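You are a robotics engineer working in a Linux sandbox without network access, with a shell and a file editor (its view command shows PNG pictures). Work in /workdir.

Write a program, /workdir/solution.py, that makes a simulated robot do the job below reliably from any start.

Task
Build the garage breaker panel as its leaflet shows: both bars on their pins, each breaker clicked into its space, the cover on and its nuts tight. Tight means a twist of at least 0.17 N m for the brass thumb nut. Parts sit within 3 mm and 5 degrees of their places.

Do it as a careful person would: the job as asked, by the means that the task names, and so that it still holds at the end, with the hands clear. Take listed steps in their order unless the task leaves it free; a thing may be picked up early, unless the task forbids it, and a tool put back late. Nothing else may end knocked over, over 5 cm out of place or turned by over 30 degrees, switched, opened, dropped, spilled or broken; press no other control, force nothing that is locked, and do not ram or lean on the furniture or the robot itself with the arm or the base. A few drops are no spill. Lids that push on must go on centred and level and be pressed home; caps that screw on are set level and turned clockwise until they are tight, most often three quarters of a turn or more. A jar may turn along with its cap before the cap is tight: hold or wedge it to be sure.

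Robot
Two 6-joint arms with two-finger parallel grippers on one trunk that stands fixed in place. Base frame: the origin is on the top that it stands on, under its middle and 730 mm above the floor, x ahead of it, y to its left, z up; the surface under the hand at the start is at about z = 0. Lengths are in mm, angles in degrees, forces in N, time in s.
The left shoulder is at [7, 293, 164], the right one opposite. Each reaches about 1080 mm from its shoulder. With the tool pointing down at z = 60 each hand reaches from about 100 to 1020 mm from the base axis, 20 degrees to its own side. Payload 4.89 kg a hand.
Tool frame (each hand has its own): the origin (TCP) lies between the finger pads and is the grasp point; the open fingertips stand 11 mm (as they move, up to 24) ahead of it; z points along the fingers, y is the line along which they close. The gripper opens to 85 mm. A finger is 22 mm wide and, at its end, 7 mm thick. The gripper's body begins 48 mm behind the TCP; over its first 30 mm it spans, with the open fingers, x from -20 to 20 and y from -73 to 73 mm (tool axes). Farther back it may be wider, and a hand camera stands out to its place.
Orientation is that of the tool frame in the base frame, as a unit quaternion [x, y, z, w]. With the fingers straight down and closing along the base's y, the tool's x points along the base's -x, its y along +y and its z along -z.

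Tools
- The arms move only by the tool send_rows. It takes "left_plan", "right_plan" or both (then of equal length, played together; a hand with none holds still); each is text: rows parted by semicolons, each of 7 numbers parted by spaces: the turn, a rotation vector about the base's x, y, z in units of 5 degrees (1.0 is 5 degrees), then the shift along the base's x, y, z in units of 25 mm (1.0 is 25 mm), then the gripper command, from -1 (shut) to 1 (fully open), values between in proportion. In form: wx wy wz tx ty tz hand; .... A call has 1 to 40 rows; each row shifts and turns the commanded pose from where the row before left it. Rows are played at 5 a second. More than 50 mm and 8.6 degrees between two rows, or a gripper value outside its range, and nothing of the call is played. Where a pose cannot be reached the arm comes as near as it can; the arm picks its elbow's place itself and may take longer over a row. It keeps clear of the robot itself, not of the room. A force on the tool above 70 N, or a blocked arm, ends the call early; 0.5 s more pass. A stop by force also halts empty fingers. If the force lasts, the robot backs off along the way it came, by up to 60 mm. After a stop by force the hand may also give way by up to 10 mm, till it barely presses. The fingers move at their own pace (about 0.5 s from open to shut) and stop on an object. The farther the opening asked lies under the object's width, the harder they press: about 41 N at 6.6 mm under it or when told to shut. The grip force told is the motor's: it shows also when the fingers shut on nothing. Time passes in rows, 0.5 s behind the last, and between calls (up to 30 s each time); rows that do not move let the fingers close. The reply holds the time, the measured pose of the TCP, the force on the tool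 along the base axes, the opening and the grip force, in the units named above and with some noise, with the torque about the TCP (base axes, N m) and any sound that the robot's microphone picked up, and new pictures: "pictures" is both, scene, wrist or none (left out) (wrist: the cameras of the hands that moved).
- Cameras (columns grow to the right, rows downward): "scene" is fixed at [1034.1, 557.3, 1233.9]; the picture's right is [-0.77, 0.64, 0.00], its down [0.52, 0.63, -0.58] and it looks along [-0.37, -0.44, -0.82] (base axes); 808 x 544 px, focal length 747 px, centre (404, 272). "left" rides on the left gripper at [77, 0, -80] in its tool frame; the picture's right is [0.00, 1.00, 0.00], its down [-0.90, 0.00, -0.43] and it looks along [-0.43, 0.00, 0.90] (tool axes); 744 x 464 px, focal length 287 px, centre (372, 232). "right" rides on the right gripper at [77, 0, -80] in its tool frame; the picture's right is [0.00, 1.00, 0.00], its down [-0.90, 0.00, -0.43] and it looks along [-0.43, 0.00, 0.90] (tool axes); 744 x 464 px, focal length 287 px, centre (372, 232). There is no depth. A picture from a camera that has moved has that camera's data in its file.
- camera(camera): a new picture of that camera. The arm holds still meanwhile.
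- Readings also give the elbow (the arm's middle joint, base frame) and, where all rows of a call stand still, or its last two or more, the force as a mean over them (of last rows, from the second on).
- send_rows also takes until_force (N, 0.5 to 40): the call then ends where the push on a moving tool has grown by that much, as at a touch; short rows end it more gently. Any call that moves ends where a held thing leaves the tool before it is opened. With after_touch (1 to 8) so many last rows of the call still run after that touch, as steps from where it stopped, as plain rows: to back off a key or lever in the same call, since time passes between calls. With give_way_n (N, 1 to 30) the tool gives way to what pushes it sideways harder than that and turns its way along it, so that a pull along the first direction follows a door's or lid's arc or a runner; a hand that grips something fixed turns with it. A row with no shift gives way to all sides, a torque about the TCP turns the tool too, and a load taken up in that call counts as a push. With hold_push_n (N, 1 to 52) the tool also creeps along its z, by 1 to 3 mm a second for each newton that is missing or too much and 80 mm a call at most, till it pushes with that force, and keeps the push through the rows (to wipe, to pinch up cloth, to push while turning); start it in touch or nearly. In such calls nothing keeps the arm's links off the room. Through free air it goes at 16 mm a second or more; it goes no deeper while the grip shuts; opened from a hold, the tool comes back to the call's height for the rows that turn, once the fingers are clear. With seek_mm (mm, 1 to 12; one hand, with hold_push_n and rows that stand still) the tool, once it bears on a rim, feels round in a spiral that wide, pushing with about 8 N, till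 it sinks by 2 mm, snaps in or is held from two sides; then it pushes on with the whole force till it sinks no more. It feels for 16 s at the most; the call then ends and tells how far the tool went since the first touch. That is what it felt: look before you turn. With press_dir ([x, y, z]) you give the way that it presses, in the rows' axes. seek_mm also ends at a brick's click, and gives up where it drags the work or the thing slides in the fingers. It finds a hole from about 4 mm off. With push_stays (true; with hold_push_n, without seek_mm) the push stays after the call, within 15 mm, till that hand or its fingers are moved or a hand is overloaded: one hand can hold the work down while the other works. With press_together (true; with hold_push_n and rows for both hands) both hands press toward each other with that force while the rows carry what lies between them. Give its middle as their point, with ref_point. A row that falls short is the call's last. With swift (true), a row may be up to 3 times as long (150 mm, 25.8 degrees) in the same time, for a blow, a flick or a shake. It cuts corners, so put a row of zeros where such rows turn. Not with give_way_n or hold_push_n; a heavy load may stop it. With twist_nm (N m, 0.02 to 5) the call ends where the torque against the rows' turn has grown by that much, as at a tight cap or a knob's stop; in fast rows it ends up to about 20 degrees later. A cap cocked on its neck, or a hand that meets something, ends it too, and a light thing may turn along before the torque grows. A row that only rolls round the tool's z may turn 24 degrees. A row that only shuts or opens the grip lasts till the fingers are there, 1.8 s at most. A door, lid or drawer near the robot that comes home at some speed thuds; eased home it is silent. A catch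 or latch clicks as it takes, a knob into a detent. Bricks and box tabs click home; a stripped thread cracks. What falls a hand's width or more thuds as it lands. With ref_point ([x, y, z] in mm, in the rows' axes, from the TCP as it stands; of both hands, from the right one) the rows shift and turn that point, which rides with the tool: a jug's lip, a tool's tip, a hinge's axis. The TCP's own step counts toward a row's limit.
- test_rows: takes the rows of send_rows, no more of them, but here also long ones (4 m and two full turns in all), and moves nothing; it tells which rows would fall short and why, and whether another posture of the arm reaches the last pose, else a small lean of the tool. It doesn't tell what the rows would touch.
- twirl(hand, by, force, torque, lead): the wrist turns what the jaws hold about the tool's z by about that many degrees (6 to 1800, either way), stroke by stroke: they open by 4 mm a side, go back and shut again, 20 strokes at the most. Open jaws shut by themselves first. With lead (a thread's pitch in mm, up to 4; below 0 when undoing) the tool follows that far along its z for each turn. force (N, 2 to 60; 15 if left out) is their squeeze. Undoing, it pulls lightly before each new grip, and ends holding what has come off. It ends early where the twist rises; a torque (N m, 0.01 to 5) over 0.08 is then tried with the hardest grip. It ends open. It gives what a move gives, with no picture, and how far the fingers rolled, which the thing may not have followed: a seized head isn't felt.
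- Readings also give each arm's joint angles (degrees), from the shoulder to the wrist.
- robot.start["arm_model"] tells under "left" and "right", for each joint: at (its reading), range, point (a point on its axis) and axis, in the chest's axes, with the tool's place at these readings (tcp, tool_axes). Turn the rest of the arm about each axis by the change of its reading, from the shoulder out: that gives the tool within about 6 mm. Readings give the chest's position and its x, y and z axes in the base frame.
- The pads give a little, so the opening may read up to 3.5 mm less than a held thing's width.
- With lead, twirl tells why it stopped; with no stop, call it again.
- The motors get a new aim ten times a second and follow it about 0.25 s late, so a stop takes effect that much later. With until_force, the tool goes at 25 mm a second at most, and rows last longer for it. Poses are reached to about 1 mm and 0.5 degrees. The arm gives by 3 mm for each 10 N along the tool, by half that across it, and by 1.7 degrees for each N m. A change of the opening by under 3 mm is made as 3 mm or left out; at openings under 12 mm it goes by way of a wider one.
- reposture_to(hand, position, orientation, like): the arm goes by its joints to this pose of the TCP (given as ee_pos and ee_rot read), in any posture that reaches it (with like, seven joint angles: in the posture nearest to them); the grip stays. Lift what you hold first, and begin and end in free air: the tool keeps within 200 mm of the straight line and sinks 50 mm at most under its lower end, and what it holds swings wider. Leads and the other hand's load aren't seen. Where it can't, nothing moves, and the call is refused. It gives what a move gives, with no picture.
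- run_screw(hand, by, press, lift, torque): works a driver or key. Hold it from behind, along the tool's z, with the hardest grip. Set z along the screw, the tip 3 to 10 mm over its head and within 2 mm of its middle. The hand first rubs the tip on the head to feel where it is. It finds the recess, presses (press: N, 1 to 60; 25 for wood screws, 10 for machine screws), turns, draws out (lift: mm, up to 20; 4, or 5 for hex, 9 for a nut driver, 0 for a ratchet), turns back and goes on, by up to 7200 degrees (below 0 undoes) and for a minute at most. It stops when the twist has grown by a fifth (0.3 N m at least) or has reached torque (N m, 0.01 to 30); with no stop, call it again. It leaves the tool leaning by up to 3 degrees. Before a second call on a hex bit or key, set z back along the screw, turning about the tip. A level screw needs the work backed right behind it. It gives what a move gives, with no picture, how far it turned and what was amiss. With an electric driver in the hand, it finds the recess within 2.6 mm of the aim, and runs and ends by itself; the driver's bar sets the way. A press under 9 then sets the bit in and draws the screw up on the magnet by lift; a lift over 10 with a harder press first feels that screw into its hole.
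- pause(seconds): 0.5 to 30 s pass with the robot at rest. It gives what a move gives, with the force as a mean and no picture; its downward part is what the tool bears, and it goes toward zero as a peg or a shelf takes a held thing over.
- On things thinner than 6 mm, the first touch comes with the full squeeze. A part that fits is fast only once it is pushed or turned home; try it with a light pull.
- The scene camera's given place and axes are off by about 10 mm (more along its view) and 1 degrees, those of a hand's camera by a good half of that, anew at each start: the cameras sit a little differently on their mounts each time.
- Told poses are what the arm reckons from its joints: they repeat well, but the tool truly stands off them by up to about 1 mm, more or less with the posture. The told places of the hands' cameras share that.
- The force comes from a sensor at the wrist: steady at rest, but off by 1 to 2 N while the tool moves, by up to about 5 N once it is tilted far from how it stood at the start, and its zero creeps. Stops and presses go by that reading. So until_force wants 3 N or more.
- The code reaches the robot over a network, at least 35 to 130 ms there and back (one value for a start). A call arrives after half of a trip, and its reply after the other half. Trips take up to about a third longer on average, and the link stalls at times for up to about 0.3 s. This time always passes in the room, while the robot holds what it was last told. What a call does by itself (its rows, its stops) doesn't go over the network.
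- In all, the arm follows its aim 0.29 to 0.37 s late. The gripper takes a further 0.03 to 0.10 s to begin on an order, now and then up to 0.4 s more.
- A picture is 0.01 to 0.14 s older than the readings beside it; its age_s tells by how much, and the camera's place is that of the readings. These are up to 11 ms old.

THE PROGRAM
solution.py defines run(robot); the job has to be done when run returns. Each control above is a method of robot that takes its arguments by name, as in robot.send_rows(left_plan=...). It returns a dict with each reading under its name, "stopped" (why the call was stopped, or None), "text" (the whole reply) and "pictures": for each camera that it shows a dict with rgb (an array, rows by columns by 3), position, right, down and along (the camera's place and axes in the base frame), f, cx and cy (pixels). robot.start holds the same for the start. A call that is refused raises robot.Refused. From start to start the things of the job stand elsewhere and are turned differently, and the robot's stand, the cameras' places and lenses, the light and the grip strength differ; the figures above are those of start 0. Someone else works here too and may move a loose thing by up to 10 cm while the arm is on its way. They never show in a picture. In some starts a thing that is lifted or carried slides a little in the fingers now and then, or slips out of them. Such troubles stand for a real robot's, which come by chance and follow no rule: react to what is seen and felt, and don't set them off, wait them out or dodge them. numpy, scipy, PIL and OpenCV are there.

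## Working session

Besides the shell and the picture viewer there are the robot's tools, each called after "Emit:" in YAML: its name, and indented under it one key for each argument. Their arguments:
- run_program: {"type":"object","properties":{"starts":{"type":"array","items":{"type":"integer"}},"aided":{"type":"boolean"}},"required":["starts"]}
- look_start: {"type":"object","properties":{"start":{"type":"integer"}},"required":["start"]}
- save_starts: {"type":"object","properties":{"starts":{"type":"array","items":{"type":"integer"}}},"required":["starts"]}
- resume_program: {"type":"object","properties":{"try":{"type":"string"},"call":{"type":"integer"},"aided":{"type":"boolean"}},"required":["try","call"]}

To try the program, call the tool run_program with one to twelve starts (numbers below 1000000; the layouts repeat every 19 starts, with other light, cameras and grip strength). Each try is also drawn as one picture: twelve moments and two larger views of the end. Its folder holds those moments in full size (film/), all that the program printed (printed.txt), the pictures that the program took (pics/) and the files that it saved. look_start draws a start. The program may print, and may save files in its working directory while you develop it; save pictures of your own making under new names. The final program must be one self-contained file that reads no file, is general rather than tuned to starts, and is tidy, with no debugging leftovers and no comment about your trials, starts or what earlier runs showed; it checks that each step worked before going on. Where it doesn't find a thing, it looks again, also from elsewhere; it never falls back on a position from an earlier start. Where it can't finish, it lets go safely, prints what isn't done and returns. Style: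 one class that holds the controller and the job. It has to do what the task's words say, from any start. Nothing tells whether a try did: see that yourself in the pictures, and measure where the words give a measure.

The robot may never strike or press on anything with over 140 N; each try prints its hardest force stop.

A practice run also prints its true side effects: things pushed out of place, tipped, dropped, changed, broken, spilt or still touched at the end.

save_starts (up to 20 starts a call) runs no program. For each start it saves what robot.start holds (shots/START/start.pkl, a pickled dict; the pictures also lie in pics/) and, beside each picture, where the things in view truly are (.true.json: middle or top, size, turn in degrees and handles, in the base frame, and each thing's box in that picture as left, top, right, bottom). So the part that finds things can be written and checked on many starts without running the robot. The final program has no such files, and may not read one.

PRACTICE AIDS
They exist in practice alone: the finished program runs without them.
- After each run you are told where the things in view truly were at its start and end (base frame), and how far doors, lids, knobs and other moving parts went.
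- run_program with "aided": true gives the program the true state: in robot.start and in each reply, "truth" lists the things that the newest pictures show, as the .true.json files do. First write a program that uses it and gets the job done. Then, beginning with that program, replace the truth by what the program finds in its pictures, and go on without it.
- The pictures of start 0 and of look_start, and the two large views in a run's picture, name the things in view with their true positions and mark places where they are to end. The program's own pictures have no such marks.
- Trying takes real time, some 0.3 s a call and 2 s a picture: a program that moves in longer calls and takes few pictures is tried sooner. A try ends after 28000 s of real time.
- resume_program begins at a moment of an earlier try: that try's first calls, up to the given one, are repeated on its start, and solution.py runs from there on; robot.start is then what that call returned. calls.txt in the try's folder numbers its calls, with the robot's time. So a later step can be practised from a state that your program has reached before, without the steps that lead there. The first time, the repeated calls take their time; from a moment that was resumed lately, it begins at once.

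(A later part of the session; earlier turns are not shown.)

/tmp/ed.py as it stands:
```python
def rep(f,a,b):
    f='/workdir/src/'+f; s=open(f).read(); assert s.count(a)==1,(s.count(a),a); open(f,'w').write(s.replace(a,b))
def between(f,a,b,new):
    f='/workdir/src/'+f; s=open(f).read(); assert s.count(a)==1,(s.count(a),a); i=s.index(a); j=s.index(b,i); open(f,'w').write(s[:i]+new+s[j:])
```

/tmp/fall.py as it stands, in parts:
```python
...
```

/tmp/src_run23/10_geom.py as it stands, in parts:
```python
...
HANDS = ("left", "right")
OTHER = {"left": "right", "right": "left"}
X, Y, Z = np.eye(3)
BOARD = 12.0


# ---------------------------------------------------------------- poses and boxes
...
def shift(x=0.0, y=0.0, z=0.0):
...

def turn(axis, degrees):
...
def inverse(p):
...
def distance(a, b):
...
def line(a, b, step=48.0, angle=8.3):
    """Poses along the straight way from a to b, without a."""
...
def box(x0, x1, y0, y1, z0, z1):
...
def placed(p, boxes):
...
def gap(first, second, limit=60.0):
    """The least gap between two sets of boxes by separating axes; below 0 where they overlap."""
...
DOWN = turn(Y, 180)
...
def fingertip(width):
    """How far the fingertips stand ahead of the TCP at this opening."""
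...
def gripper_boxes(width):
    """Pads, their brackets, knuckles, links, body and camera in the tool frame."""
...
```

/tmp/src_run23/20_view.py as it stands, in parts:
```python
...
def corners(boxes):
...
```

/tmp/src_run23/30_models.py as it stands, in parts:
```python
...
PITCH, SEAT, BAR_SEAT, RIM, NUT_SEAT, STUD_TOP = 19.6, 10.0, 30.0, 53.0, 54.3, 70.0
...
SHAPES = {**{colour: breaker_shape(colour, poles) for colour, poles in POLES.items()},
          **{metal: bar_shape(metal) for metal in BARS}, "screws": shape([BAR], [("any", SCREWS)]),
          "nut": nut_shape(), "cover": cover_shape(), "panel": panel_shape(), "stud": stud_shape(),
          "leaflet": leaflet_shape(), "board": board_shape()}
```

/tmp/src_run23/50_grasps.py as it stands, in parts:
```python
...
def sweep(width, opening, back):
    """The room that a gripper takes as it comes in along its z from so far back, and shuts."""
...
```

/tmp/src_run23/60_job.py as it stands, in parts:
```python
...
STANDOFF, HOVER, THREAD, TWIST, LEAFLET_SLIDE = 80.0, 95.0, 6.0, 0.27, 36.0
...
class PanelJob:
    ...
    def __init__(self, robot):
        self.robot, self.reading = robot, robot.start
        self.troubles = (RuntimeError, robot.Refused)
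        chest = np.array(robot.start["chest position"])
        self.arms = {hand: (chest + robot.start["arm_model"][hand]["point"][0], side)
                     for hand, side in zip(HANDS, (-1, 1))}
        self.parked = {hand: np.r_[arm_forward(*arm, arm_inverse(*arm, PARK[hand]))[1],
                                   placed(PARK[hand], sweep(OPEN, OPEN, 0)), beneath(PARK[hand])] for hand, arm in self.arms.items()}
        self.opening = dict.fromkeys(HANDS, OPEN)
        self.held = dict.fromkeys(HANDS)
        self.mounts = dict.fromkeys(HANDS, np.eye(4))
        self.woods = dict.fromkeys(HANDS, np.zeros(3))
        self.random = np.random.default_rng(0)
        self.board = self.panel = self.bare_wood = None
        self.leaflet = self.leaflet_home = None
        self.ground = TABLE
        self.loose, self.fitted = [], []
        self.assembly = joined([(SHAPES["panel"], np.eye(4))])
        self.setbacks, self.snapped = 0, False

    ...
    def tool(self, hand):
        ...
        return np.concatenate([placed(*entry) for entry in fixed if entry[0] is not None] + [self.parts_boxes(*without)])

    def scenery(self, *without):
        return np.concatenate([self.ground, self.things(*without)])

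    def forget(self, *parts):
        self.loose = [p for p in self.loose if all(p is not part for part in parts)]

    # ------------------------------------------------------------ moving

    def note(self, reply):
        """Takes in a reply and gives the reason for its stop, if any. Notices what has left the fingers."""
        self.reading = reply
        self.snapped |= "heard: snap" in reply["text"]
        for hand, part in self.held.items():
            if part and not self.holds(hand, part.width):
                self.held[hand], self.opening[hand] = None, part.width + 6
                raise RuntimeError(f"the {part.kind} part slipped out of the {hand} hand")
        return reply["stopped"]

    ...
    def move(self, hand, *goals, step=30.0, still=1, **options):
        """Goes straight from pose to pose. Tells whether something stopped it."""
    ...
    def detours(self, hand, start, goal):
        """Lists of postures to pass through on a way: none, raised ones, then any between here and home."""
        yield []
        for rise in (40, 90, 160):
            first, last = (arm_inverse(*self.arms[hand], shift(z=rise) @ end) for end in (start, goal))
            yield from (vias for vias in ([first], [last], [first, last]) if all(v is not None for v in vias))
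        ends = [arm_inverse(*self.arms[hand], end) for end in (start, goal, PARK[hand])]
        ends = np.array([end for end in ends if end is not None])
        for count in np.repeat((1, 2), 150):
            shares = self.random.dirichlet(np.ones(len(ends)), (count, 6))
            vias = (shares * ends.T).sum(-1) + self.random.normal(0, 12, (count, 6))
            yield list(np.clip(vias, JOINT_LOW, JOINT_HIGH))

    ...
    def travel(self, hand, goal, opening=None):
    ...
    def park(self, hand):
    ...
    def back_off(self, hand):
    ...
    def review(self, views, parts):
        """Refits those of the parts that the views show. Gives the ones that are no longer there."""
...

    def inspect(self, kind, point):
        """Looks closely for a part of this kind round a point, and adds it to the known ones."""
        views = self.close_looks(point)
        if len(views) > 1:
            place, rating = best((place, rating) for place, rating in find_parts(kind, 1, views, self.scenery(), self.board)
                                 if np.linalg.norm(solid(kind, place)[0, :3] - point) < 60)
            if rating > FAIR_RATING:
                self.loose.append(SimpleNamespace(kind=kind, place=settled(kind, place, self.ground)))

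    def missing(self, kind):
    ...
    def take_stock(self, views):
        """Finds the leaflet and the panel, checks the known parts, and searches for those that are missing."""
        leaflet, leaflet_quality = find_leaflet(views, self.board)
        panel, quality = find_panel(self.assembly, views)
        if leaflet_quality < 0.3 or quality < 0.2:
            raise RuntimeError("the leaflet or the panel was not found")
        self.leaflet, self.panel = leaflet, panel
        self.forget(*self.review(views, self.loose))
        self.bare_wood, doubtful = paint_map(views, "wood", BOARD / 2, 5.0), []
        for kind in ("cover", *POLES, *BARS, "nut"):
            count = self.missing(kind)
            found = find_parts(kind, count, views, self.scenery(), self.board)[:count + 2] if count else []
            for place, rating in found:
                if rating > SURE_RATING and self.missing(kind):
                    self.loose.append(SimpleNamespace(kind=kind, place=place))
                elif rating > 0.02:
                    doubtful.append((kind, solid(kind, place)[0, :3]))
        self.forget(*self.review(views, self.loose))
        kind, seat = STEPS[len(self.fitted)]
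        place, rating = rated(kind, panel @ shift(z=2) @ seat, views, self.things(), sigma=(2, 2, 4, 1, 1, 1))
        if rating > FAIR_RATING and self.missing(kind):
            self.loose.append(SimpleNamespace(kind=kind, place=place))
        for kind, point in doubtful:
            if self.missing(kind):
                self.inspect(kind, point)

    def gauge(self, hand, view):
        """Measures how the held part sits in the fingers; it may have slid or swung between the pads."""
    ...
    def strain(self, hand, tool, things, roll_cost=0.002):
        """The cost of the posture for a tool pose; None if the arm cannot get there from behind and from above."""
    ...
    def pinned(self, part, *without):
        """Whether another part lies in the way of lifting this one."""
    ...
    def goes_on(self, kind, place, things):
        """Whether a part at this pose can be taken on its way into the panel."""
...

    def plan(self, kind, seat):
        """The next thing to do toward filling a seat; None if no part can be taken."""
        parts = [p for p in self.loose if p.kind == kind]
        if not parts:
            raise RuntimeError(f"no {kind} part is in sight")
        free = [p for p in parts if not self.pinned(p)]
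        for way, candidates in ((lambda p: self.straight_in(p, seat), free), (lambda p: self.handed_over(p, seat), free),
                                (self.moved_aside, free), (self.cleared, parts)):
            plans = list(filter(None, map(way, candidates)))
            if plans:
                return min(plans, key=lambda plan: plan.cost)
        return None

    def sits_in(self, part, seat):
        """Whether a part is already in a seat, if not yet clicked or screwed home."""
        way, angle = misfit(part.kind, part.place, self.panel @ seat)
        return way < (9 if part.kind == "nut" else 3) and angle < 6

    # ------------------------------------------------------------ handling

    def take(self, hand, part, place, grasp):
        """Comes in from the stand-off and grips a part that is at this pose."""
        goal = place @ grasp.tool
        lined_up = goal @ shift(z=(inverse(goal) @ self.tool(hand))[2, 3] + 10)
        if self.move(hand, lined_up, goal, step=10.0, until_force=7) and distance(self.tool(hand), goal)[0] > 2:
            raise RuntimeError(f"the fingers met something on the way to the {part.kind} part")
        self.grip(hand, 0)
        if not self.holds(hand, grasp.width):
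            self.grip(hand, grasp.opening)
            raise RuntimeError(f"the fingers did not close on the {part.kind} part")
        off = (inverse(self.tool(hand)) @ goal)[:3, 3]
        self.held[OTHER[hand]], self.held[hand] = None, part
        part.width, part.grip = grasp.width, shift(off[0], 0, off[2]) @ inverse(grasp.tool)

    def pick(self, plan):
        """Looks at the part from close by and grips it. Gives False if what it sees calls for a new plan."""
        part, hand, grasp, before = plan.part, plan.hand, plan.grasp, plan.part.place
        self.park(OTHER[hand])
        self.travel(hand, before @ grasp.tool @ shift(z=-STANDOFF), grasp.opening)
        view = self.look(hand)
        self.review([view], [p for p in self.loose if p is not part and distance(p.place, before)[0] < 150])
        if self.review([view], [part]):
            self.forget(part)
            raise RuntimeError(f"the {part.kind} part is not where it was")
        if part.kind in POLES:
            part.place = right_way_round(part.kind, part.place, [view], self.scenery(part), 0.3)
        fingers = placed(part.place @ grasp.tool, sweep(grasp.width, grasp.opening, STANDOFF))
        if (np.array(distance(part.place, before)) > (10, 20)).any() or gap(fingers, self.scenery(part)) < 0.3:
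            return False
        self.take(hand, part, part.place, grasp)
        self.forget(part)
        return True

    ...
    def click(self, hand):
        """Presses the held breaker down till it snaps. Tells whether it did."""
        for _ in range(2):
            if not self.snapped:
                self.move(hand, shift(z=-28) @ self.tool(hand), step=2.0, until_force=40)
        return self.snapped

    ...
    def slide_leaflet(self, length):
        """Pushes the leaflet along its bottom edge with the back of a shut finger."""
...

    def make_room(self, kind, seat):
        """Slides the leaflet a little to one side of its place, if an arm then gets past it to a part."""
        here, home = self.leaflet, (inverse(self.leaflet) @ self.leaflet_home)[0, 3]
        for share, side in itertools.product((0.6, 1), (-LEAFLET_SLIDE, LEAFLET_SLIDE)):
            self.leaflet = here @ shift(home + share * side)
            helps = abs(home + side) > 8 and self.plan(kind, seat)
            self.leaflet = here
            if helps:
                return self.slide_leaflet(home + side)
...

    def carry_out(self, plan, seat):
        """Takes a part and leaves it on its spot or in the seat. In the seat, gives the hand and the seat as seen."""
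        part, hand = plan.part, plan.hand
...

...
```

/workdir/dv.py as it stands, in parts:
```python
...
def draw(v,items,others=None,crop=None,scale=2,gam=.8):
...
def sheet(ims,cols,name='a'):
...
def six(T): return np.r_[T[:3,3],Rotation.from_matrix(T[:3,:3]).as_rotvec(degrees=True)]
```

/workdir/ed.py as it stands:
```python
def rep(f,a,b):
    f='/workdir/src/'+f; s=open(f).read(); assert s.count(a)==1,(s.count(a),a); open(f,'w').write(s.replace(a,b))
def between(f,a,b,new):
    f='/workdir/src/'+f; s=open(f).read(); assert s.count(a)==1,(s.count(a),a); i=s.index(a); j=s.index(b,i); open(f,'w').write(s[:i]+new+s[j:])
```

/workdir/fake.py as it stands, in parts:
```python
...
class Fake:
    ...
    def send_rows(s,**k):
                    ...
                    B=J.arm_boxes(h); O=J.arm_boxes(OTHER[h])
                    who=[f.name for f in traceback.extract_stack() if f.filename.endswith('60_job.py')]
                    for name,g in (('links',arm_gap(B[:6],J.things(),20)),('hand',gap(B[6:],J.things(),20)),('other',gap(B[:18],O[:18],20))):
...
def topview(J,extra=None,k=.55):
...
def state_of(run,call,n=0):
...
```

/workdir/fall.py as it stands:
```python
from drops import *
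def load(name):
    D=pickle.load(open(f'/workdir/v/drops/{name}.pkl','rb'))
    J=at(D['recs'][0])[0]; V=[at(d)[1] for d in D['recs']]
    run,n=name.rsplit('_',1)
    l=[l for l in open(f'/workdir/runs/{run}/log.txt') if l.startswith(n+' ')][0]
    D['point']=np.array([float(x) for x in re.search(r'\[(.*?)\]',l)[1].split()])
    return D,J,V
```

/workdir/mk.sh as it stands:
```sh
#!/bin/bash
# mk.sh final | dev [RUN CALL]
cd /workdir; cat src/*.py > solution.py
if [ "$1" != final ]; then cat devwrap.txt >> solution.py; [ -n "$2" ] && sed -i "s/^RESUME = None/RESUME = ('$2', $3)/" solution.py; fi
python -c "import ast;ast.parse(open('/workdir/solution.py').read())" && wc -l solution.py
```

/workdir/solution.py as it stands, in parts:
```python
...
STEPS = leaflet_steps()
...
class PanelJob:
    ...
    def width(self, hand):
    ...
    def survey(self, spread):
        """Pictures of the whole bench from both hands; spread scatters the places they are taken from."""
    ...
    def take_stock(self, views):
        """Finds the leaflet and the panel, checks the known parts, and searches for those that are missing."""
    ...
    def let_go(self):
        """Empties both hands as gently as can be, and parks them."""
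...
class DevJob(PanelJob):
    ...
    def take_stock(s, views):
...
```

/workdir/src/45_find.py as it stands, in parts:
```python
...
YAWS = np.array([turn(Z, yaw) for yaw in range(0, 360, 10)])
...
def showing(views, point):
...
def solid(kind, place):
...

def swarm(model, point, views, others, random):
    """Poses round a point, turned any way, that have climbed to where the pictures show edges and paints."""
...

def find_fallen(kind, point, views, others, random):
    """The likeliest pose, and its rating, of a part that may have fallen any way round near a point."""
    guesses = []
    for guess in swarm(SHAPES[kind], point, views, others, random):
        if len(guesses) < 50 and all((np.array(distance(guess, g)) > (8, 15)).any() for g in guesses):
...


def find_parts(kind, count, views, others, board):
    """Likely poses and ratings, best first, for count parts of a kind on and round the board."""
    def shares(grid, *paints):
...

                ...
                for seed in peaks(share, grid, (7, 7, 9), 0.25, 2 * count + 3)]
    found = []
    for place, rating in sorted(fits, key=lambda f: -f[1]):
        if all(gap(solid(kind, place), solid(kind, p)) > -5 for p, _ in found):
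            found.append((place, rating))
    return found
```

```bash
cd /workdir && cat > /tmp/t.py <<'EOF'
from ed import *
F='60_job.py'
rep('45_find.py','''def find_parts(kind, count, views, others, board):
    """Likely poses and ratings, best first, for count parts of a kind on and round the board."""''','''def find_parts(kind, count, views, others, board, traces=()):
    """Likely poses and ratings, best first, for count parts of a kind on and round the board.

    Round the traces, points where such a part was lost, it may lie any way.
    """''')
rep('45_find.py','''    found = []
    for place, rating in sorted(fits, key=lambda f: -f[1]):
        if all(gap(''','''    found = []
    fits += [find_fallen(kind, point, showing(views, point * (1, 1, 0.3)), others) for point in traces]
    for place, rating in sorted(fits, key=lambda f: -f[1]):
        if all(gap(''')
rep('45_find.py','def swarm(model, point, views, others, random):','def swarm(model, point, views, others):')
rep('45_find.py','def find_fallen(kind, point, views, others, random):','def find_fallen(kind, point, views, others):')
rep('45_find.py','swarm(SHAPES[kind], point, views, others, random)','swarm(SHAPES[kind], point, views, others)')
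import re
for f in ('45_find.py','60_job.py'):
    s=open('src/'+f).read()
    s=s.replace("        self.random = np.random.default_rng(0)\n","").replace('self.random.','RANDOM.')
    s=re.sub(r'(?<![\w.])random\.','RANDOM.',s)
    open('src/'+f,'w').write(s)
rep('10_geom.py','BOARD = 12.0\n','BOARD = 12.0\nRANDOM = np.random.default_rng(0)\n')
rep(F,'        self.loose, self.fitted = [], []\n','        self.loose, self.fitted, self.traces = [], [], []\n')
rep(F,'''    # ------------------------------------------------------------ moving
''','''    def lose(self, *parts):
        """Forgets parts that are no longer where they were, all but where to search for them."""
        self.forget(*parts)
        self.traces += [(part.kind, solid(part.kind, part.place)[0, :3]) for part in parts if part.kind != "nut"]

    # ------------------------------------------------------------ moving
''')
rep(F,'''                self.held[hand], self.opening[hand] = None, part.width + 6
''','''                self.held[hand], self.opening[hand], part.place = None, part.width + 6, self.tool(hand) @ part.grip
                self.lose(part)
''')
rep(F,'''    def inspect(self, kind, point):''','''    def search(self, kind, count, views):
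        traces = [point for lost, point in self.traces if lost == kind]
        return find_parts(kind, count, views, self.scenery(), self.board, traces[-2:])

    def inspect(self, kind, point):''')
rep(F,'in find_parts(kind, 1, views, self.scenery(), self.board)\n','in self.search(kind, 1, views)\n')
rep(F,'''            found = find_parts(kind, count, views, self.scenery(), self.board)[:count + 2] if count else []
            for place, rating in found:
''','''            for place, rating in self.search(kind, count, views)[:count + 2] if count else []:
''')
rep(F,'''        self.forget(*self.review(views, self.loose))
        self.bare_wood''','''        self.lose(*self.review(views, self.loose))
        self.bare_wood''')
rep(F,'''            if self.missing(kind):
                self.inspect(kind, point)
''','''            if self.missing(kind):
                self.inspect(kind, point)
        self.traces = [(kind, point) for kind, point in self.traces if self.missing(kind)]
''')
rep(F,'''            self.forget(part)
            raise RuntimeError(f"the {part.kind} part is not where it was")''','''            self.lose(part)
            raise RuntimeError(f"the {part.kind} part is not where it was")''')
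rep(F,'step=2.0, until_force=40)','step=1.2, until_force=40)')
EOF
python - < /tmp/t.py; grep -n "RANDOM\|random" src/*.py | cut -c1-170; grep -n "click" runs/023_start64/log.txt | cut -c1-200 | head -30
```

```text
src/10_geom.py:16:RANDOM = np.random.default_rng(0)
src/45_find.py:304:    probes = [RANDOM.permutation(rows)[:count, :3] - middle
src/45_find.py:318:            new_centres = RANDOM.normal(centres, spread)
src/45_find.py:319:            new_turns = Rotation.from_rotvec(RANDOM.normal(0, spread / 40, (count, 3))) * turns
src/45_find.py:321:            new_centres = low + RANDOM.uniform((50, 50, 10), (310, 310, 110), (count, 3))
src/45_find.py:322:            new_turns = Rotation.from_quat(RANDOM.normal(size=(count, 4)))
src/60_job.py:148:            shares = RANDOM.dirichlet(np.ones(len(ends)), (count, 6))
src/60_job.py:149:            vias = (shares * ends.T).sum(-1) + RANDOM.normal(0, 12, (count, 6))
src/60_job.py:172:            if all((clearances(joints) >= least).all() for joints in RANDOM.permutation(fine[::2])):
src/60_job.py:209:                x, y, yaw, tilt = entry + spread * RANDOM.uniform(-1, 1, 4) * (60, 60, 30, 8)
src/60_job.py:364:        costs = tilts / 25 + [g.cost for g in grasps] + RANDOM.uniform(0, max(0, self.setbacks - 1), tilts.shape)
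169:85 215 carry_out>click  r 15 40 [475.  -85.9  91.6] F [-1.6 -1.2  1.8] M 0.11 -0.06 0.02 w 44.0 stopped in row 10 (right hand): the force on the tool changed by as much as was asked; the commanded
215:107 271 carry_out>click  l 15 40 [475.7 -56.3  86.8] F [-1.  -0.2  1. ] M 0.12 -0.07 0.00 w 44.0 stopped in row 14 (left hand): the force on the tool passed its limit at 70 N (the readings are fro
248:122 305 carry_out>click  r 15 40 [474.7 -36.1  86.7] F [-0.7 -1.1  2.4] M 0.08 -0.08 0.03 w 44.0 stopped in row 11 (right hand): the force on the tool changed by as much as was asked; the commande
362:178 424 carry_out>click  l 15 40 [475.6 -17.5  86.9] F [-1.3  0.7  1.2] M -0.13 -0.14 -0.02 w 44.0 stopped in row 11 (left hand): the force on the tool changed by as much as was asked; the command
408:201 484 carry_out>click  l 15 40 [475.7   2.1  86.9] F [-0.9 -0.4  2.7] M 0.01 -0.05 -0.04 w 44.0 stopped in row 10 (left hand): the force on the tool changed by as much as was asked; the commande
452:224 545 carry_out>click  l 15 40 [475.8  28.1  86.9] F [-1.3 -0.1  2.3] M -0.16 -0.08 -0.01 w 44.0 stopped in row 11 (left hand): the force on the tool changed by as much as was asked; the command
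497:247 602 carry_out>click  l 15 40 [476.   61.3  86.6] F [-1.4 -1.2  1.6] M 0.08 -0.18 0.03 w 44.0 stopped in row 11 (left hand): the force on the tool changed by as much as was asked; the commanded
542:269 649 carry_out>click  r 15 40 [475.1  80.7  86. ] F [ 0.2 -1.5  2.2] M 0.18 0.01 0.07 w 44.0 stopped in row 11 (right hand): the force on the tool changed by as much as was asked; the commanded
586:291 701 carry_out>click  l 15 40 [476.3  98.8  86.9] F [-0.2 -0.7  1.3] M 0.04 -0.08 0.01 w 44.0 stopped in row 10 (left hand): the force on the tool changed by as much as was asked; the commanded
660:332 794 carry_out>click  l 15 40 [476.4 118.5  86.8] F [ 0.1 -1.1  2. ] M -0.09 0.01 -0.07 w 44.0 stopped in row 10 (left hand): the force on the tool changed by as much as was asked; the commande
```

```bash
cd /workdir && sed -n '208,219p;243,250p' runs/023_start64/log.txt | cut -c1-330; grep -h "click" runs/023_start*/log.txt | grep -o "stopped in row [0-9]*" | sort | uniq -c; grep -n "^107\|^106\|^ *107" runs/023_start64/calls.txt | cut -c1-600
```

```text
     rated gauge blue 0.09 moved [ -0.1 -10.7   2.3  -8.9   0.    0.1] truth-est [-0.6 -0.3 -6.5]
     rated gauge blue 0.29 moved [ 0.2  4.9 -7.7  2.4  0.  -0. ] truth-est [-0.7  4.3  1.2]
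     rated gauge blue 0.03 moved [-0.1  0.1  2.1  1.4 -0.  -0. ] truth-est [-0.5 -7.1 -6.8]
     gauge blue moved(tool axes) [-0.2 -0.2  6.9 -0.  -0.7 -0. ] truth-est [-0.7  0.3  2.3]
     fit sight 41 0.46 moved [-0.1 -0.3 -0.1 -0.   0.  -0. ]
105 265 carry_out>lower>feel_in  l 9 9 [475.  -55.  108.2] F [-0.8 -0.3  0.2] M 0.05 -0.12 0.01 w 44.0 
106 268 carry_out>lower>feel_in  l 12 12 [475.9 -55.4  93.5] F [-1.7  0.3  6.5] M 0.08 -0.09 0.02 w 44.0 
107 271 carry_out>click  l 15 40 [475.7 -56.3  86.8] F [-1.  -0.2  1. ] M 0.12 -0.07 0.00 w 44.0 stopped in row 14 (left hand): the force on the tool passed its limit at 70 N (the readings are from after the stop); the commanded pose is now the me heard: snap
108 272 carry_out>release>grip  l 2  [475.7 -56.2  86.8] F [-0.7 -0.3 -0.5] M 0.04 -0.10 0.00 w 54.1 
109 274 confirm>back_off  l 5  [476.4 -55.1 166.1] F [-0.9 -0.6  0.3] M 0.08 -0.14 0.00 w 54.1 
110 confirm>look CAM l
     fit sight 41 0.43 moved [ 0.3 -0.5 -0.1 -0.   0.  -0.1]
     rated gauge red 0.43 moved [ 0.1 14.1 -1.6 12.3 -0.  -0.1] truth-est [ 0.7 -0.  -0.5]
     gauge red moved(tool axes) [-1.4  0.1 -0.4  0.  -1.2  0. ] truth-est [ 0.7  0.2 -0. ]
     fit sight 44 0.45 moved [-0.4 -0.4  0.1  0.   0.  -0.2]
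120 300 carry_out>lower>feel_in  r 9 9 [475.4 -36.1 101.4] F [0.  0.1 0.4] M -0.01 0.00 0.02 w 44.0 
121 303 carry_out>lower>feel_in  r 12 12 [474.9 -36.7  88.2] F [0.  0.  2.9] M 0.00 -0.06 0.02 w 44.0 stopped in row 12 (right hand): the force on the tool changed by as much as was asked; the commanded pose now lies on the row's line, as far along as 
122 305 carry_out>click  r 15 40 [474.7 -36.1  86.7] F [-0.7 -1.1  2.4] M 0.08 -0.08 0.03 w 44.0 stopped in row 11 (right hand): the force on the tool changed by as much as was asked; the commanded pose now lies on the row's line, as far along as  heard: snap
123 307 carry_out>release>grip  r 2  [474.7 -36.1  86.7] F [-0.1 -0.7  1.2] M 0.10 -0.01 0.02 w 54.1 
124 308 confirm>back_off  r 5  [474.9 -37.7 166.6] F [-0.6  0.   0.3] M 0.01 -0.07 -0.02 w 54.1 
     27 stopped in row 10
     47 stopped in row 11
     11 stopped in row 12
      2 stopped in row 13
      1 stopped in row 14
      1 stopped in row 9
106:106 267.8 s send_rows
107:107 271.0 s send_rows
```

```bash
cd /workdir && cat > /tmp/t.py <<'EOF'
from ed import *
F='60_job.py'
rep(F,'step=1.2, until_force=40)','step=2.0, until_force=40)')
between(F,'    def plan(self, kind, seat):','    def sits_in(self','''    def plan(self, kind, seat):
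        """The next thing to do toward filling a seat; None if no part can be taken. Strays in the panel go first."""
        inner = placed(self.panel, box(-146, 146, -81, 81, 0, STUD_TOP)[None])
        strays = [p for p in self.loose if gap(solid(p.kind, p.place), inner) < 0]
        parts = [p for p in strays if p.kind == kind] or [p for p in self.loose if p.kind == kind]
        if not parts:
            raise RuntimeError(f"no {kind} part is in sight")
        free = [p for p in parts if not self.pinned(p)]
        for way, candidates in ((self.moved_aside, [p for p in strays if p.kind != kind]),
                                (functools.partial(self.straight_in, seat=seat), free),
                                (functools.partial(self.handed_over, seat=seat), free),
                                (self.moved_aside, free), (self.cleared, parts)):
            plans = list(filter(None, map(way, candidates)))
            if plans:
                return min(plans, key=lambda plan: plan.cost)
        return None

    def dragged(self, part):
        """A hand, its pose and a shift to draw a lying part out of a tight place with shut fingertips; or None."""
        things, body = self.things(part), solid(part.kind, part.place)
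        top, room = shift(*body[0, :2], corners(body[:1])[..., 2].max()), min(0, gap(body, things)) - 1
        leans = [np.eye(4)] + [turn(yaw[:3, 1], 20) for yaw in YAWS[::3]]
        ways = [shift(*yaw[:3, 0] * length) for length in (20, 35, 50) for yaw in YAWS[::2]]
        for way in sorted(ways, key=lambda w: distance(w, np.eye(4))[0] / 2 - gap(placed(w, body), things, 30)):
            if (all(gap(placed(step, body), things) > room for step in line(np.eye(4), way, 6))
                    and abs(gap(placed(way, body), self.ground)) < 3 and self.goes_on(part.kind, way @ part.place, things)):
                for lean, yaw, hand in itertools.product(leans, YAWS[::3], HANDS):
                    start = top @ lean @ yaw @ DOWN @ shift(z=-fingertip(0))
                    if all(gap(placed(tool, sweep(0, 0, STANDOFF)), np.r_[things, body[1:]], 4) > 3
                           and self.strain(hand, tool, things) is not None for tool in (start, way @ start)):
                        return hand, start, way
        return None

''')
between(F,'    def make_room(self, kind, seat):','    def carry_out(self','''    def drag(self, part, hand, start, way):
        self.park(OTHER[hand])
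        self.travel(hand, start @ shift(z=-STANDOFF), 0)
        if not self.move(hand, start @ shift(z=-12), step=10.0, still=0, until_force=6):
            self.move(hand, start @ shift(z=6), step=1.0, until_force=3)
            self.move(hand, way @ self.tool(hand), step=2.0, hold_push_n=4, press_dir=[0, 0, -1])
        self.back_off(hand)
        part.place = way @ part.place
        self.lose(part)
        self.inspect(part.kind, solid(part.kind, part.place)[0, :3])

    def make_room(self, kind, seat):
        """Slides the leaflet a little aside if an arm then gets past it to a part; else drags a part into the open."""
        here, home = self.leaflet, (inverse(self.leaflet) @ self.leaflet_home)[0, 3]
        for share, side in itertools.product((0.6, 1), (-LEAFLET_SLIDE, LEAFLET_SLIDE)):
            self.leaflet = here @ shift(home + share * side)
            helps = abs(home + side) > 8 and self.plan(kind, seat)
            self.leaflet = here
            if helps:
                return self.slide_leaflet(home + side)
        for part in self.loose:
            if part.kind == kind and (how := self.dragged(part)):
                return self.drag(part, *how)
        raise RuntimeError(f"no {kind} part can be taken")

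''')
EOF
python - < /tmp/t.py; cat > /tmp/t.py <<'EOF'
from fake import *
ims=[]
for run,call in (('019_start39',70),('019_start42',64)):
    J=state_of(run,call); p=[p for p in J.loose if p.kind=='silver'][0]; t=time.time()
    how=J.dragged(p); print(run,six(inverse(J.panel)@p.place),how and (how[0],six(how[1]),six(how[2])),time.time()-t)
    ims.append(topview(J,placed(how[1],gripper_boxes(0)) if how else None))
sheet(ims,2)
EOF
python - < /tmp/t.py
```

```text
019_start39 [-160.95   39.7    -0.      0.     -0.    -89.53] None 0.6281580924987793
019_start42 [-164.96   35.27    0.      0.      0.    -86.03] ('left', array([ 423.11, -211.32,   46.64,  121.88,  121.88,   29.36]), array([-38.3 , -32.14,   0.  ,   0.  ,   0.  ,   0.  ])) 0.12021398544311523
```

```bash
cd /workdir && cat > /tmp/t2.py <<'EOF'
from ed import *
F='60_job.py'
rep(F,'''        leans = [np.eye(4)] + [turn(yaw[:3, 1], 20) for yaw in YAWS[::3]]
        ways''','''        ways''')
rep(F,'''                for lean, yaw, hand in itertools.product(leans, YAWS[::3], HANDS):
                    start = top @ lean @ yaw @ DOWN @ shift(z=-fingertip(0))
''','''                for aside, yaw, hand in itertools.product((0, 6, -6, 11, -11), YAWS, HANDS):
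                    start = top @ yaw @ DOWN @ shift(aside, 0, -fingertip(0))
''')
rep(F,'np.r_[things, body[1:]], 4) > 3','np.r_[things, body[1:]], 4) > 2')
EOF
python - < /tmp/t2.py;python - < /tmp/t.py
```

```text
019_start39 [-160.95   39.7    -0.      0.     -0.    -89.53] ('right', array([ 490.61, -199.  ,   48.09, -127.28,  127.28,    0.  ]), array([-25. , -43.3,   0. ,   0. ,   0. ,   0. ])) 0.0947272777557373
019_start42 [-164.96   35.27    0.      0.      0.    -86.03] ('right', array([ 429.2 , -213.11,   48.09, -115.7 ,  137.89,    0.  ]), array([-38.3 , -32.14,   0.  ,   0.  ,   0.  ,   0.  ])) 0.06300687789916992
```

View /workdir/v/a.png

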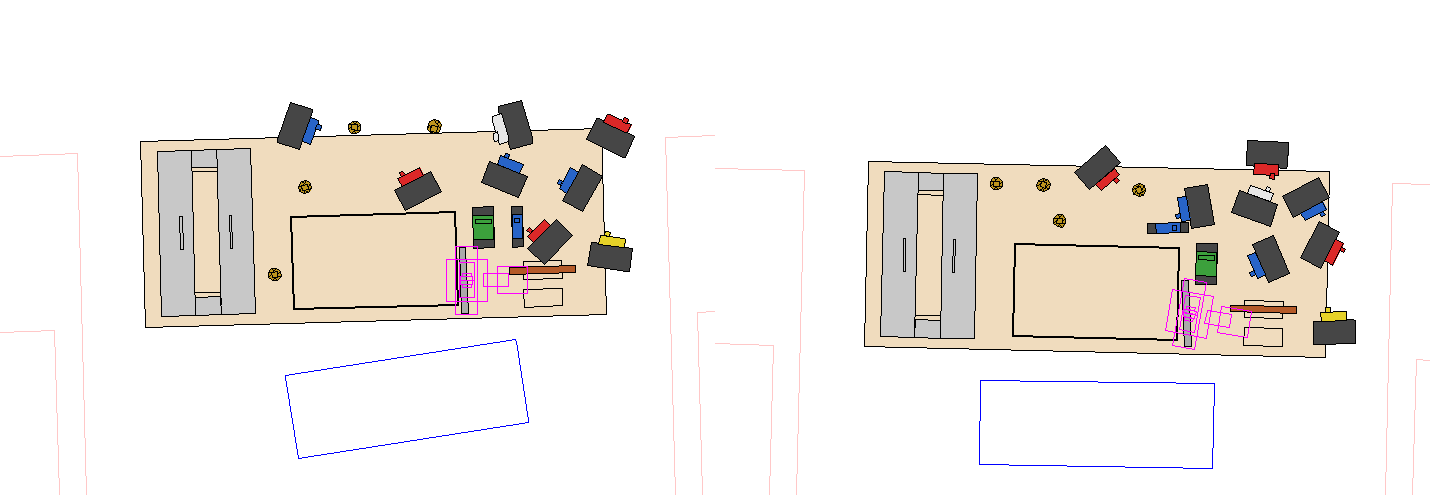

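```bash
cd /workdir && cat only_bars.txt; ./mk.sh dev 019_start39 70 && cat only_bars.txt >> solution.py
```

```text
_install = DevJob.install
def install(s, kind, seat):
    if kind == "white": raise RuntimeError("enough")
    _install(s, kind, seat)
DevJob.install = install
2133 solution.py
```

Emit:
resume_program:
  try: "019_start39"
  call: 70
  aided: true

```text
start 39: the program ran to its end; ended at 307 s after 58 calls; force stops 0; side effects: none; picture: runs/025_start39/film.png
truly, at the start (base frame, mm): garage breaker panel middle [526.0, -31.0, 47.0], turned 91.0 degrees; neutral bar middle [459.0, -338.0, 26.0], turned 91.0 degrees; ground bar middle [509.0, -337.0, 26.0], turned 91.0 degrees; panel cover middle [578.0, 275.0, 34.0], turned -179.0 degrees; white double breaker middle [769.0, -277.0, 30.0], turned 1.0 degrees; blue breaker middle [587.0, -291.0, 45.0], turned 91.0 degrees; red breaker middle [663.0, -105.0, 21.0], turned 59.0 degrees; blue breaker middle [663.0, -399.0, 21.0], turned 105.0 degrees; yellow breaker middle [543.0, -461.0, 19.0], turned -89.0 degrees; green double breaker middle [586.0, -229.0, 45.0], turned 91.0 degrees; red breaker middle [568.0, -342.0, 21.0], turned 87.0 degrees; blue breaker middle [767.0, 100.0, 19.0], turned 1.0 degrees; red breaker middle [758.0, -465.0, 17.0], turned -89.0 degrees; blue breaker middle [685.0, -272.0, 21.0], turned -42.0 degrees; brass thumb nut middle [769.0, 5.0, 7.0], turned 51.0 degrees; brass thumb nut middle [770.0, -141.0, 9.0], turned 99.0 degrees
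truly, at the end (base frame, mm): garage breaker panel middle [526.0, -31.0, 47.0], turned 91.0 degrees; neutral bar middle [466.0, -33.0, 49.0], turned -88.0 degrees; ground bar middle [586.0, -30.0, 49.0], turned -88.0 degrees; panel cover middle [578.0, 275.0, 34.0], turned -179.0 degrees; white double breaker middle [769.0, -277.0, 30.0], turned 1.0 degrees; blue breaker middle [587.0, -291.0, 45.0], turned 91.0 degrees; red breaker middle [663.0, -105.0, 21.0], turned 55.0 degrees; blue breaker middle [663.0, -399.0, 21.0], turned 99.0 degrees; yellow breaker middle [543.0, -461.0, 19.0], turned -89.0 degrees; green double breaker middle [586.0, -229.0, 45.0], turned 91.0 degrees; red breaker middle [568.0, -342.0, 21.0], turned 81.0 degrees; blue breaker middle [767.0, 100.0, 19.0], turned 1.0 degrees; red breaker middle [758.0, -465.0, 17.0], turned -89.0 degrees; blue breaker middle [685.0, -272.0, 21.0], turned -33.0 degrees; brass thumb nut middle [769.0, 5.0, 7.0], turned 51.0 degrees; brass thumb nut middle [770.0, -141.0, 9.0], turned 99.0 degrees
Stopped: enough. Not done: white, blue, red, blue, yellow, green, red, blue, red, blue, cover, nut, nut, nut, nut
calls 128 clock 307.4 real 157 cpu 18
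```

```bash
cd /workdir && grep -vE "rated (review|gauge)|     fit" runs/025_start39/log.txt | cut -c1-210 | head -40; ./mk.sh dev 019_start42 64 && cat only_bars.txt >> solution.py
```

```text
PLAN call 70 step 0 silver NONE 4s
PLAN call 70 step 0 silver NONE 0s
PLAN call 70 step 0 silver NONE 0s
PLAN call 70 step 0 silver NONE 0s
PLAN call 70 step 0 silver NONE 0s
71 165 make_room>drag>travel  r 15  [ 490.2 -198.8  127.8] F [-0.1 -0.2  0. ] M 0.03 -0.02 0.02 w 0.0 
72 169 make_room>drag  r 7 6 [ 491.2 -199.    60.1] F [ 0.2 -0.1 -0.4] M 0.03 0.02 0.00 w 0.0 
73 172 make_room>drag  r 20 3 [ 491.3 -198.8   49. ] F [ 0.  -0.1  0.4] M 0.00 -0.01 0.00 w 0.0 stopped in row 16 (right hand): the force on the tool changed by as much as was asked; the commanded pose now lies
74 178 make_room>drag  r 26  [ 467.  -241.2   49.1] F [0.8 1.3 2.1] M 0.01 -0.02 -0.03 w 0.0 
75 180 make_room>drag>back_off  r 5  [ 465.8 -241.4  127.3] F [ 0.1  0.2 -0.5] M -0.03 0.00 -0.02 w 0.0 
76 186 make_room>drag>inspect>close_looks>travel  r 23  [ 466.  -235.7  137.2] F [-0.1  0.3 -0.5] M -0.05 -0.01 -0.02 w 84.7 
77 make_room>drag>inspect>close_looks>look CAM r
78 190 make_room>drag>inspect>close_looks>travel  r 20  [ 465.1 -236.5  137.6] F [ 0.   0.  -0.7] M 0.00 -0.01 -0.01 w 84.7 
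79 make_room>drag>inspect>close_looks>look CAM r
80 194 make_room>drag>inspect>close_looks>travel  r 11  [ 465.3 -236.6  138.1] F [ 0.   0.1 -0.3] M -0.03 -0.01 -0.02 w 84.7 
81 make_room>drag>inspect>close_looks>look CAM r
     find silver 1 [([467.0, -236.0, 19.0], 0, 0.4), ([607.0, -118.0, 58.0], 0, 0.05)]
PLAN call 81 step 0 silver silver right  cost 1.6 part [ 466.5 -235.9   12.    -0.    -0.     1.9] w 12 tilt 0
82 201 carry_out>pick>travel  r 3  [ 466.7 -235.9  118.9] F [-0.1  0.  -0.1] M -0.01 -0.02 0.00 w 22.9 
83 carry_out>pick>look CAM r
84 205 carry_out>pick>take  r 11 7 [ 466.6 -235.7   38.6] F [-0.5  0.1  0. ] M 0.00 -0.07 0.01 w 22.9 
85 207 carry_out>pick>take>grip  r 2  [ 466.6 -235.6   38.7] F [-0.3  0.2  0.4] M 0.00 -0.11 0.00 w 11.9 
86 208 carry_out>lift  r 3 18 [ 466.4 -235.6   53.5] F [-0.2  0.  -1.2] M 0.02 -0.03 -0.02 w 11.9 
87 210 carry_out>lift  r 6  [ 466.4 -235.6  133.8] F [ 0.   0.3 -1.2] M -0.04 0.00 -0.03 w 11.9 
88 214 carry_out>lower>travel  r 14  [466.4 -32.7 134.1] F [-0.1 -0.2 -0.7] M 0.05 -0.04 -0.01 w 11.9 
89 carry_out>lower>look CAM r
     gauge silver moved(tool axes) [ 0.3  0.3 -0.8  0.   0.5 -0. ] truth-est [-0.1 -0.  -0.7]
90 217 carry_out>lower>feel_in  r 7 9 [466.3 -32.7  83.3] F [-0.3 -0.2 -0.6] M 0.02 -0.05 0.00 w 11.9 
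91 220 carry_out>lower>feel_in  r 12 6 [466.5 -32.2  68.9] F [-0.1  0.2  0.1] M -0.03 -0.03 0.00 w 11.9 stopped in row 11 (right hand): the force on the tool changed by as much as was asked; the commanded pose 
92 221 carry_out>release>grip  r 2  [466.5 -32.2  68.9] F [ 0.2 -0.1 -0.3] M 0.01 0.01 -0.01 w 16.8 
93 223 confirm>back_off  r 5  [466.3 -32.3 149.2] F [ 0.3  0.3 -0.6] M -0.04 0.04 -0.02 w 16.8 
94 confirm>look CAM r
     rated confirm silver 0.58 moved [ 0.3  0.4  0.1 -0.  -0.   0. ] truth-est [-0.4 -0.9  0.4]
PLAN call 94 step 1 copper copper right ASIDE [307.4 263.3   0.    0.    0.    0. ] cost 5.4 part [ 509.7 -337.5   18.    -0.     0.    91.5] w 12 tilt 0
95 232 carry_out>pick>travel  r 25  [ 510.6 -383.2  124.8] F [-0.1  0.1 -0.3] M 0.00 0.00 -0.01 w 22.9 
96 carry_out>pick>look CAM r
97 236 carry_out>pick>take  r 11 7 [ 510.5 -381.9   44. ] F [-0.3 -0.1 -0.4] M 0.01 -0.05 0.00 w 22.9 
98 238 carry_out>pick>take>grip  r 2  [ 510.5 -381.9   44. ] F [ 0.4 -0.3 -0.3] M 0.00 -0.03 0.00 w 11.9 
99 239 carry_out>lift  r 3 18 [ 510.4 -382.    59.4] F [-0.1 -0.2 -1.8] M -0.03 -0.02 -0.01 w 11.9 
100 241 carry_out>lift  r 5  [ 510.4 -382.2  132.9] F [-0.5  0.1 -1.6] M -0.06 -0.08 -0.02 w 11.9 
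2133 solution.py
```

Emit:
resume_program:
  try: "019_start42"
  call: 64
  aided: true

```text
start 42: the program ran to its end; ended at 318 s after 72 calls; force stops 0; side effects: none; picture: runs/026_start42/film.png
truly, at the start (base frame, mm): garage breaker panel middle [469.0, -43.0, 47.0], turned 89.0 degrees; neutral bar middle [388.0, -346.0, 26.0], turned 89.0 degrees; ground bar middle [438.0, -347.0, 26.0], turned 89.0 degrees; panel cover middle [536.0, 261.0, 34.0], turned 179.0 degrees; white double breaker middle [632.0, -335.0, 31.0], turned -30.0 degrees; blue breaker middle [524.0, -349.0, 21.0], turned 145.0 degrees; red breaker middle [687.0, -53.0, 21.0], turned -50.0 degrees; blue breaker middle [631.0, -430.0, 21.0], turned -147.0 degrees; yellow breaker middle [408.0, -475.0, 18.0], turned -91.0 degrees; green double breaker middle [520.0, -243.0, 45.0], turned 89.0 degrees; red breaker middle [549.0, -460.0, 21.0], turned -110.0 degrees; blue breaker middle [586.0, -173.0, 45.0], turned 1.0 degrees; red breaker middle [708.0, -353.0, 18.0], turned -3.0 degrees; blue breaker middle [623.0, -218.0, 21.0], turned 134.0 degrees; brass thumb nut middle [655.0, -121.0, 19.0], turned 141.0 degrees; brass thumb nut middle [599.0, 24.0, 19.0], turned -3.0 degrees
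truly, at the end (base frame, mm): garage breaker panel middle [469.0, -43.0, 47.0], turned 89.0 degrees; neutral bar middle [409.0, -42.0, 49.0], turned -91.0 degrees; ground bar middle [529.0, -44.0, 49.0], turned -91.0 degrees; panel cover middle [536.0, 261.0, 34.0], turned 179.0 degrees; white double breaker middle [632.0, -335.0, 31.0], turned -24.0 degrees; blue breaker middle [524.0, -349.0, 21.0], turned 141.0 degrees; red breaker middle [687.0, -53.0, 21.0], turned -48.0 degrees; blue breaker middle [631.0, -430.0, 21.0], turned -148.0 degrees; yellow breaker middle [408.0, -475.0, 18.0], turned -91.0 degrees; green double breaker middle [520.0, -243.0, 45.0], turned 89.0 degrees; red breaker middle [549.0, -460.0, 21.0], turned -109.0 degrees; blue breaker middle [586.0, -173.0, 45.0], turned 1.0 degrees; red breaker middle [708.0, -353.0, 18.0], turned -3.0 degrees; blue breaker middle [623.0, -218.0, 21.0], turned 130.0 degrees; brass thumb nut middle [655.0, -121.0, 19.0], turned 141.0 degrees; brass thumb nut middle [599.0, 24.0, 19.0], turned -3.0 degrees
Setback: the silver part slipped out of the right hand.
Stopped: enough. Not done: white, blue, red, blue, yellow, green, red, blue, red, blue, cover, nut, nut, nut, nut
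calls 136 clock 318.2 real 172 cpu 30
```

```bash
cd /workdir && for r in 46 48 52 55; do echo == $r; grep -E "PLAN|SETBACK|DROP|STOCK" runs/019_start$r/log.txt | cut -c1-200 | tail -n 40 | awk '!s[$0]++' | head -12; done
```

```text
== 46
STOCK leaflet [298.7  47.7  -0.   -0.   -0.   88.9] panel [460.8  34.5  12.   -0.    0.   88.4] missing {}
PLAN call 36 step 0 silver silver right  cost 0.9 part [ 377.6 -268.3   19.1    0.     0.    88.5] w 12 tilt 0
DROP silver
SETBACK the silver part slipped out of the right hand
STOCK leaflet [298.7  47.4  -0.   -0.   -0.   88.9] panel [460.9  34.4  12.   -0.    0.   88.5] missing {'silver': 1}
SETBACK no silver part is in sight
STOCK leaflet [298.6  48.8  -0.   -0.   -0.   88.9] panel [460.9  34.5  12.   -0.    0.   88.5] missing {'silver': 1}
STOCK leaflet [298.8  47.3  -0.   -0.   -0.   88.9] panel [460.8  34.5  12.   -0.    0.   88.5] missing {'silver': 1}
STOCK leaflet [298.6  46.9   0.    0.   -0.   88.9] panel [460.9  34.5  12.   -0.    0.   88.5] missing {'silver': 1}
STOCK leaflet [302.6  47.2  -0.   -0.   -0.   87.8] panel [460.9  34.5  12.   -0.    0.   88.5] missing {'silver': 1}
STOCK leaflet [302.7  47.1  -0.   -0.   -0.   87.8] panel [460.9  34.4  12.   -0.    0.   88.5] missing {'silver': 1}
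STOCK leaflet [302.8  48.5  -0.   -0.   -0.   87.8] panel [461.   34.4  12.   -0.    0.   88.5] missing {'silver': 1}
== 48
STOCK leaflet [384.5  78.6  -0.   -0.   -0.   96.8] panel [567.1   8.2  12.    0.   -0.  -96.8] missing {}
PLAN call 30 step 0 silver silver right  cost 1.0 part [ 500.6 -294.6   19.    -0.     0.    89.5] w 12 tilt 0
DROP silver
SETBACK the silver part slipped out of the right hand
STOCK leaflet [384.5  78.1  -0.   -0.   -0.   96.8] panel [567.1   8.2  12.    0.   -0.  -96.8] missing {'silver': 1}
SETBACK no silver part is in sight
STOCK leaflet [384.6  77.9  -0.   -0.   -0.   96.8] panel [567.1   8.1  12.   -0.   -0.  -96.8] missing {'silver': 1}
STOCK leaflet [384.8  77.   -0.    0.   -0.   96.8] panel [567.2   8.1  12.   -0.   -0.  -96.8] missing {'silver': 1}
STOCK leaflet [384.7  77.4  -0.   -0.   -0.   96.9] panel [567.2   8.2  12.   -0.   -0.  -96.8] missing {'silver': 1}
STOCK leaflet [384.5  79.4   0.   -0.    0.   96.9] panel [567.    8.2  12.   -0.   -0.  -96.8] missing {'silver': 1}
STOCK leaflet [384.8  76.8  -0.    0.   -0.   96.8] panel [567.    8.1  12.   -0.   -0.  -96.8] missing {'silver': 1}
STOCK leaflet [384.6  78.9  -0.   -0.   -0.   96.9] panel [567.1   8.1  12.   -0.   -0.  -96.8] missing {'silver': 1}
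== 52
STOCK leaflet [287.9 -24.2  -0.   -0.   -0.   98.6] panel [467.   13.6  12.   -0.    0.   89.4] missing {}
PLAN call 30 step 0 silver silver right  cost 0.9 part [ 388.8 -289.7   19.7   -0.    -0.    89.4] w 12 tilt 0
DROP silver
SETBACK the silver part slipped out of the right hand
STOCK leaflet [288.  -24.4  -0.   -0.   -0.   98.6] panel [467.   13.6  12.   -0.    0.   89.4] missing {'silver': 1}
SETBACK no silver part is in sight
STOCK leaflet [287.9 -24.3  -0.    0.   -0.   98.7] panel [466.9  13.6  12.   -0.    0.   89.4] missing {'silver': 1}
STOCK leaflet [288.  -24.2  -0.    0.   -0.   98.6] panel [467.   13.5  12.   -0.    0.   89.4] missing {'silver': 1}
STOCK leaflet [287.6 -21.9  -0.   -0.    0.   98.6] panel [466.8  13.7  12.   -0.   -0.   89.3] missing {'silver': 1}
STOCK leaflet [287.8 -24.3  -0.    0.   -0.   98.6] panel [466.8  13.5  12.   -0.    0.   89.4] missing {'silver': 1}
STOCK leaflet [288.  -24.7  -0.   -0.   -0.   98.6] panel [466.9  13.7  12.   -0.    0.   89.4] missing {'silver': 1}
STOCK leaflet [287.8 -23.9  -0.   -0.    0.   98.7] panel [466.9  13.8  12.   -0.    0.   89.4] missing {'silver': 1}
== 55
DROP red
SETBACK the red part slipped out of the right hand
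STOCK leaflet [363.   43.    0.    0.   -0.   84.3] panel [520.2   2.7  12.   -0.    0.   89.8] missing {'blue': 1}
PLAN call 331 step 4 red red right HANDOVER cost 1.2 part [ 660.9 -162.1   39.9  -94.3  -48.9  -94.3] w 74 tilt 0
STOCK leaflet [363.1  42.9   0.    0.   -0.   84.4] panel [520.2   2.7  12.   -0.    0.   89.8] missing {'blue': 1}
PLAN call 376 step 4 red red right HANDOVER cost 1.5 part [ 369.4 -306.8   11.4 -103.5  -13.3 -138.1] w 74 tilt 3
PLAN call 398 step 5 blue blue right HANDOVER cost 1.2 part [ 727.1 -254.5   21.5   79.2  -62.3   79.2] w 74 tilt 0
PLAN call 421 step 6 yellow yellow right HANDOVER cost 1.1 part [ 593.  -385.    21.5   85.4  -57.2   85.4] w 74 tilt 0
PLAN call 444 step 7 green green right HANDOVER cost 1.7 part [789.4 -51.8  20.6   9.1 -72.3   6.1] w 74 tilt 18
PLAN call 467 step 8 red red right HANDOVER cost 1.5 part [ 658.1 -166.7   39.8  -89.7  -53.3  -89.7] w 74 tilt 0
PLAN call 490 step 9 blue blue right HANDOVER cost 5.4 part [ 529.2 -134.7   65.4   89.   -74.9  -72.8] w 19.0 tilt 19
DROP blue
```

```bash
cd /workdir && cat > after_drop.txt <<'EOF'
# dev only: resume right after a drop, from the state of the plan before it
_build = DevJob.build
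def build(s):
    kind = STEPS[len(s.fitted)][0]
    hand = min(HANDS, key=lambda h: s.width(h)); s.opening[hand] = s.width(hand)
    part = min([p for p in s.loose if p.kind == kind], key=lambda p: np.linalg.norm(p.place[:2, 3] - FROM))
    part.place = s.tool(hand); s.lose(part)
    s.let_go(); s.take_stock(s.survey(0)); _build(s)
DevJob.build = build
EOF
./mk.sh dev 019_start46 36 && cat only_bars.txt after_drop.txt >> solution.py; echo "FROM=(0,0)" >> solution.py
cat > /tmp/t.py <<'EOF'
from fall import *
ims=[]
for name in ('019_start46_43','019_start48_37','019_start52_37','019_start55_594'):
    D,J,V=load(name); c=np.array(D['truth']['centre'],float)
    v=min(showing(V,c),key=lambda v:np.linalg.norm(v.camera[:3,3]-c))
    ims.append(draw(v,[],crop=(c,180),scale=2))
sheet(ims,4)
EOF
python - < /tmp/t.py
```

```text
2133 solution.py
```

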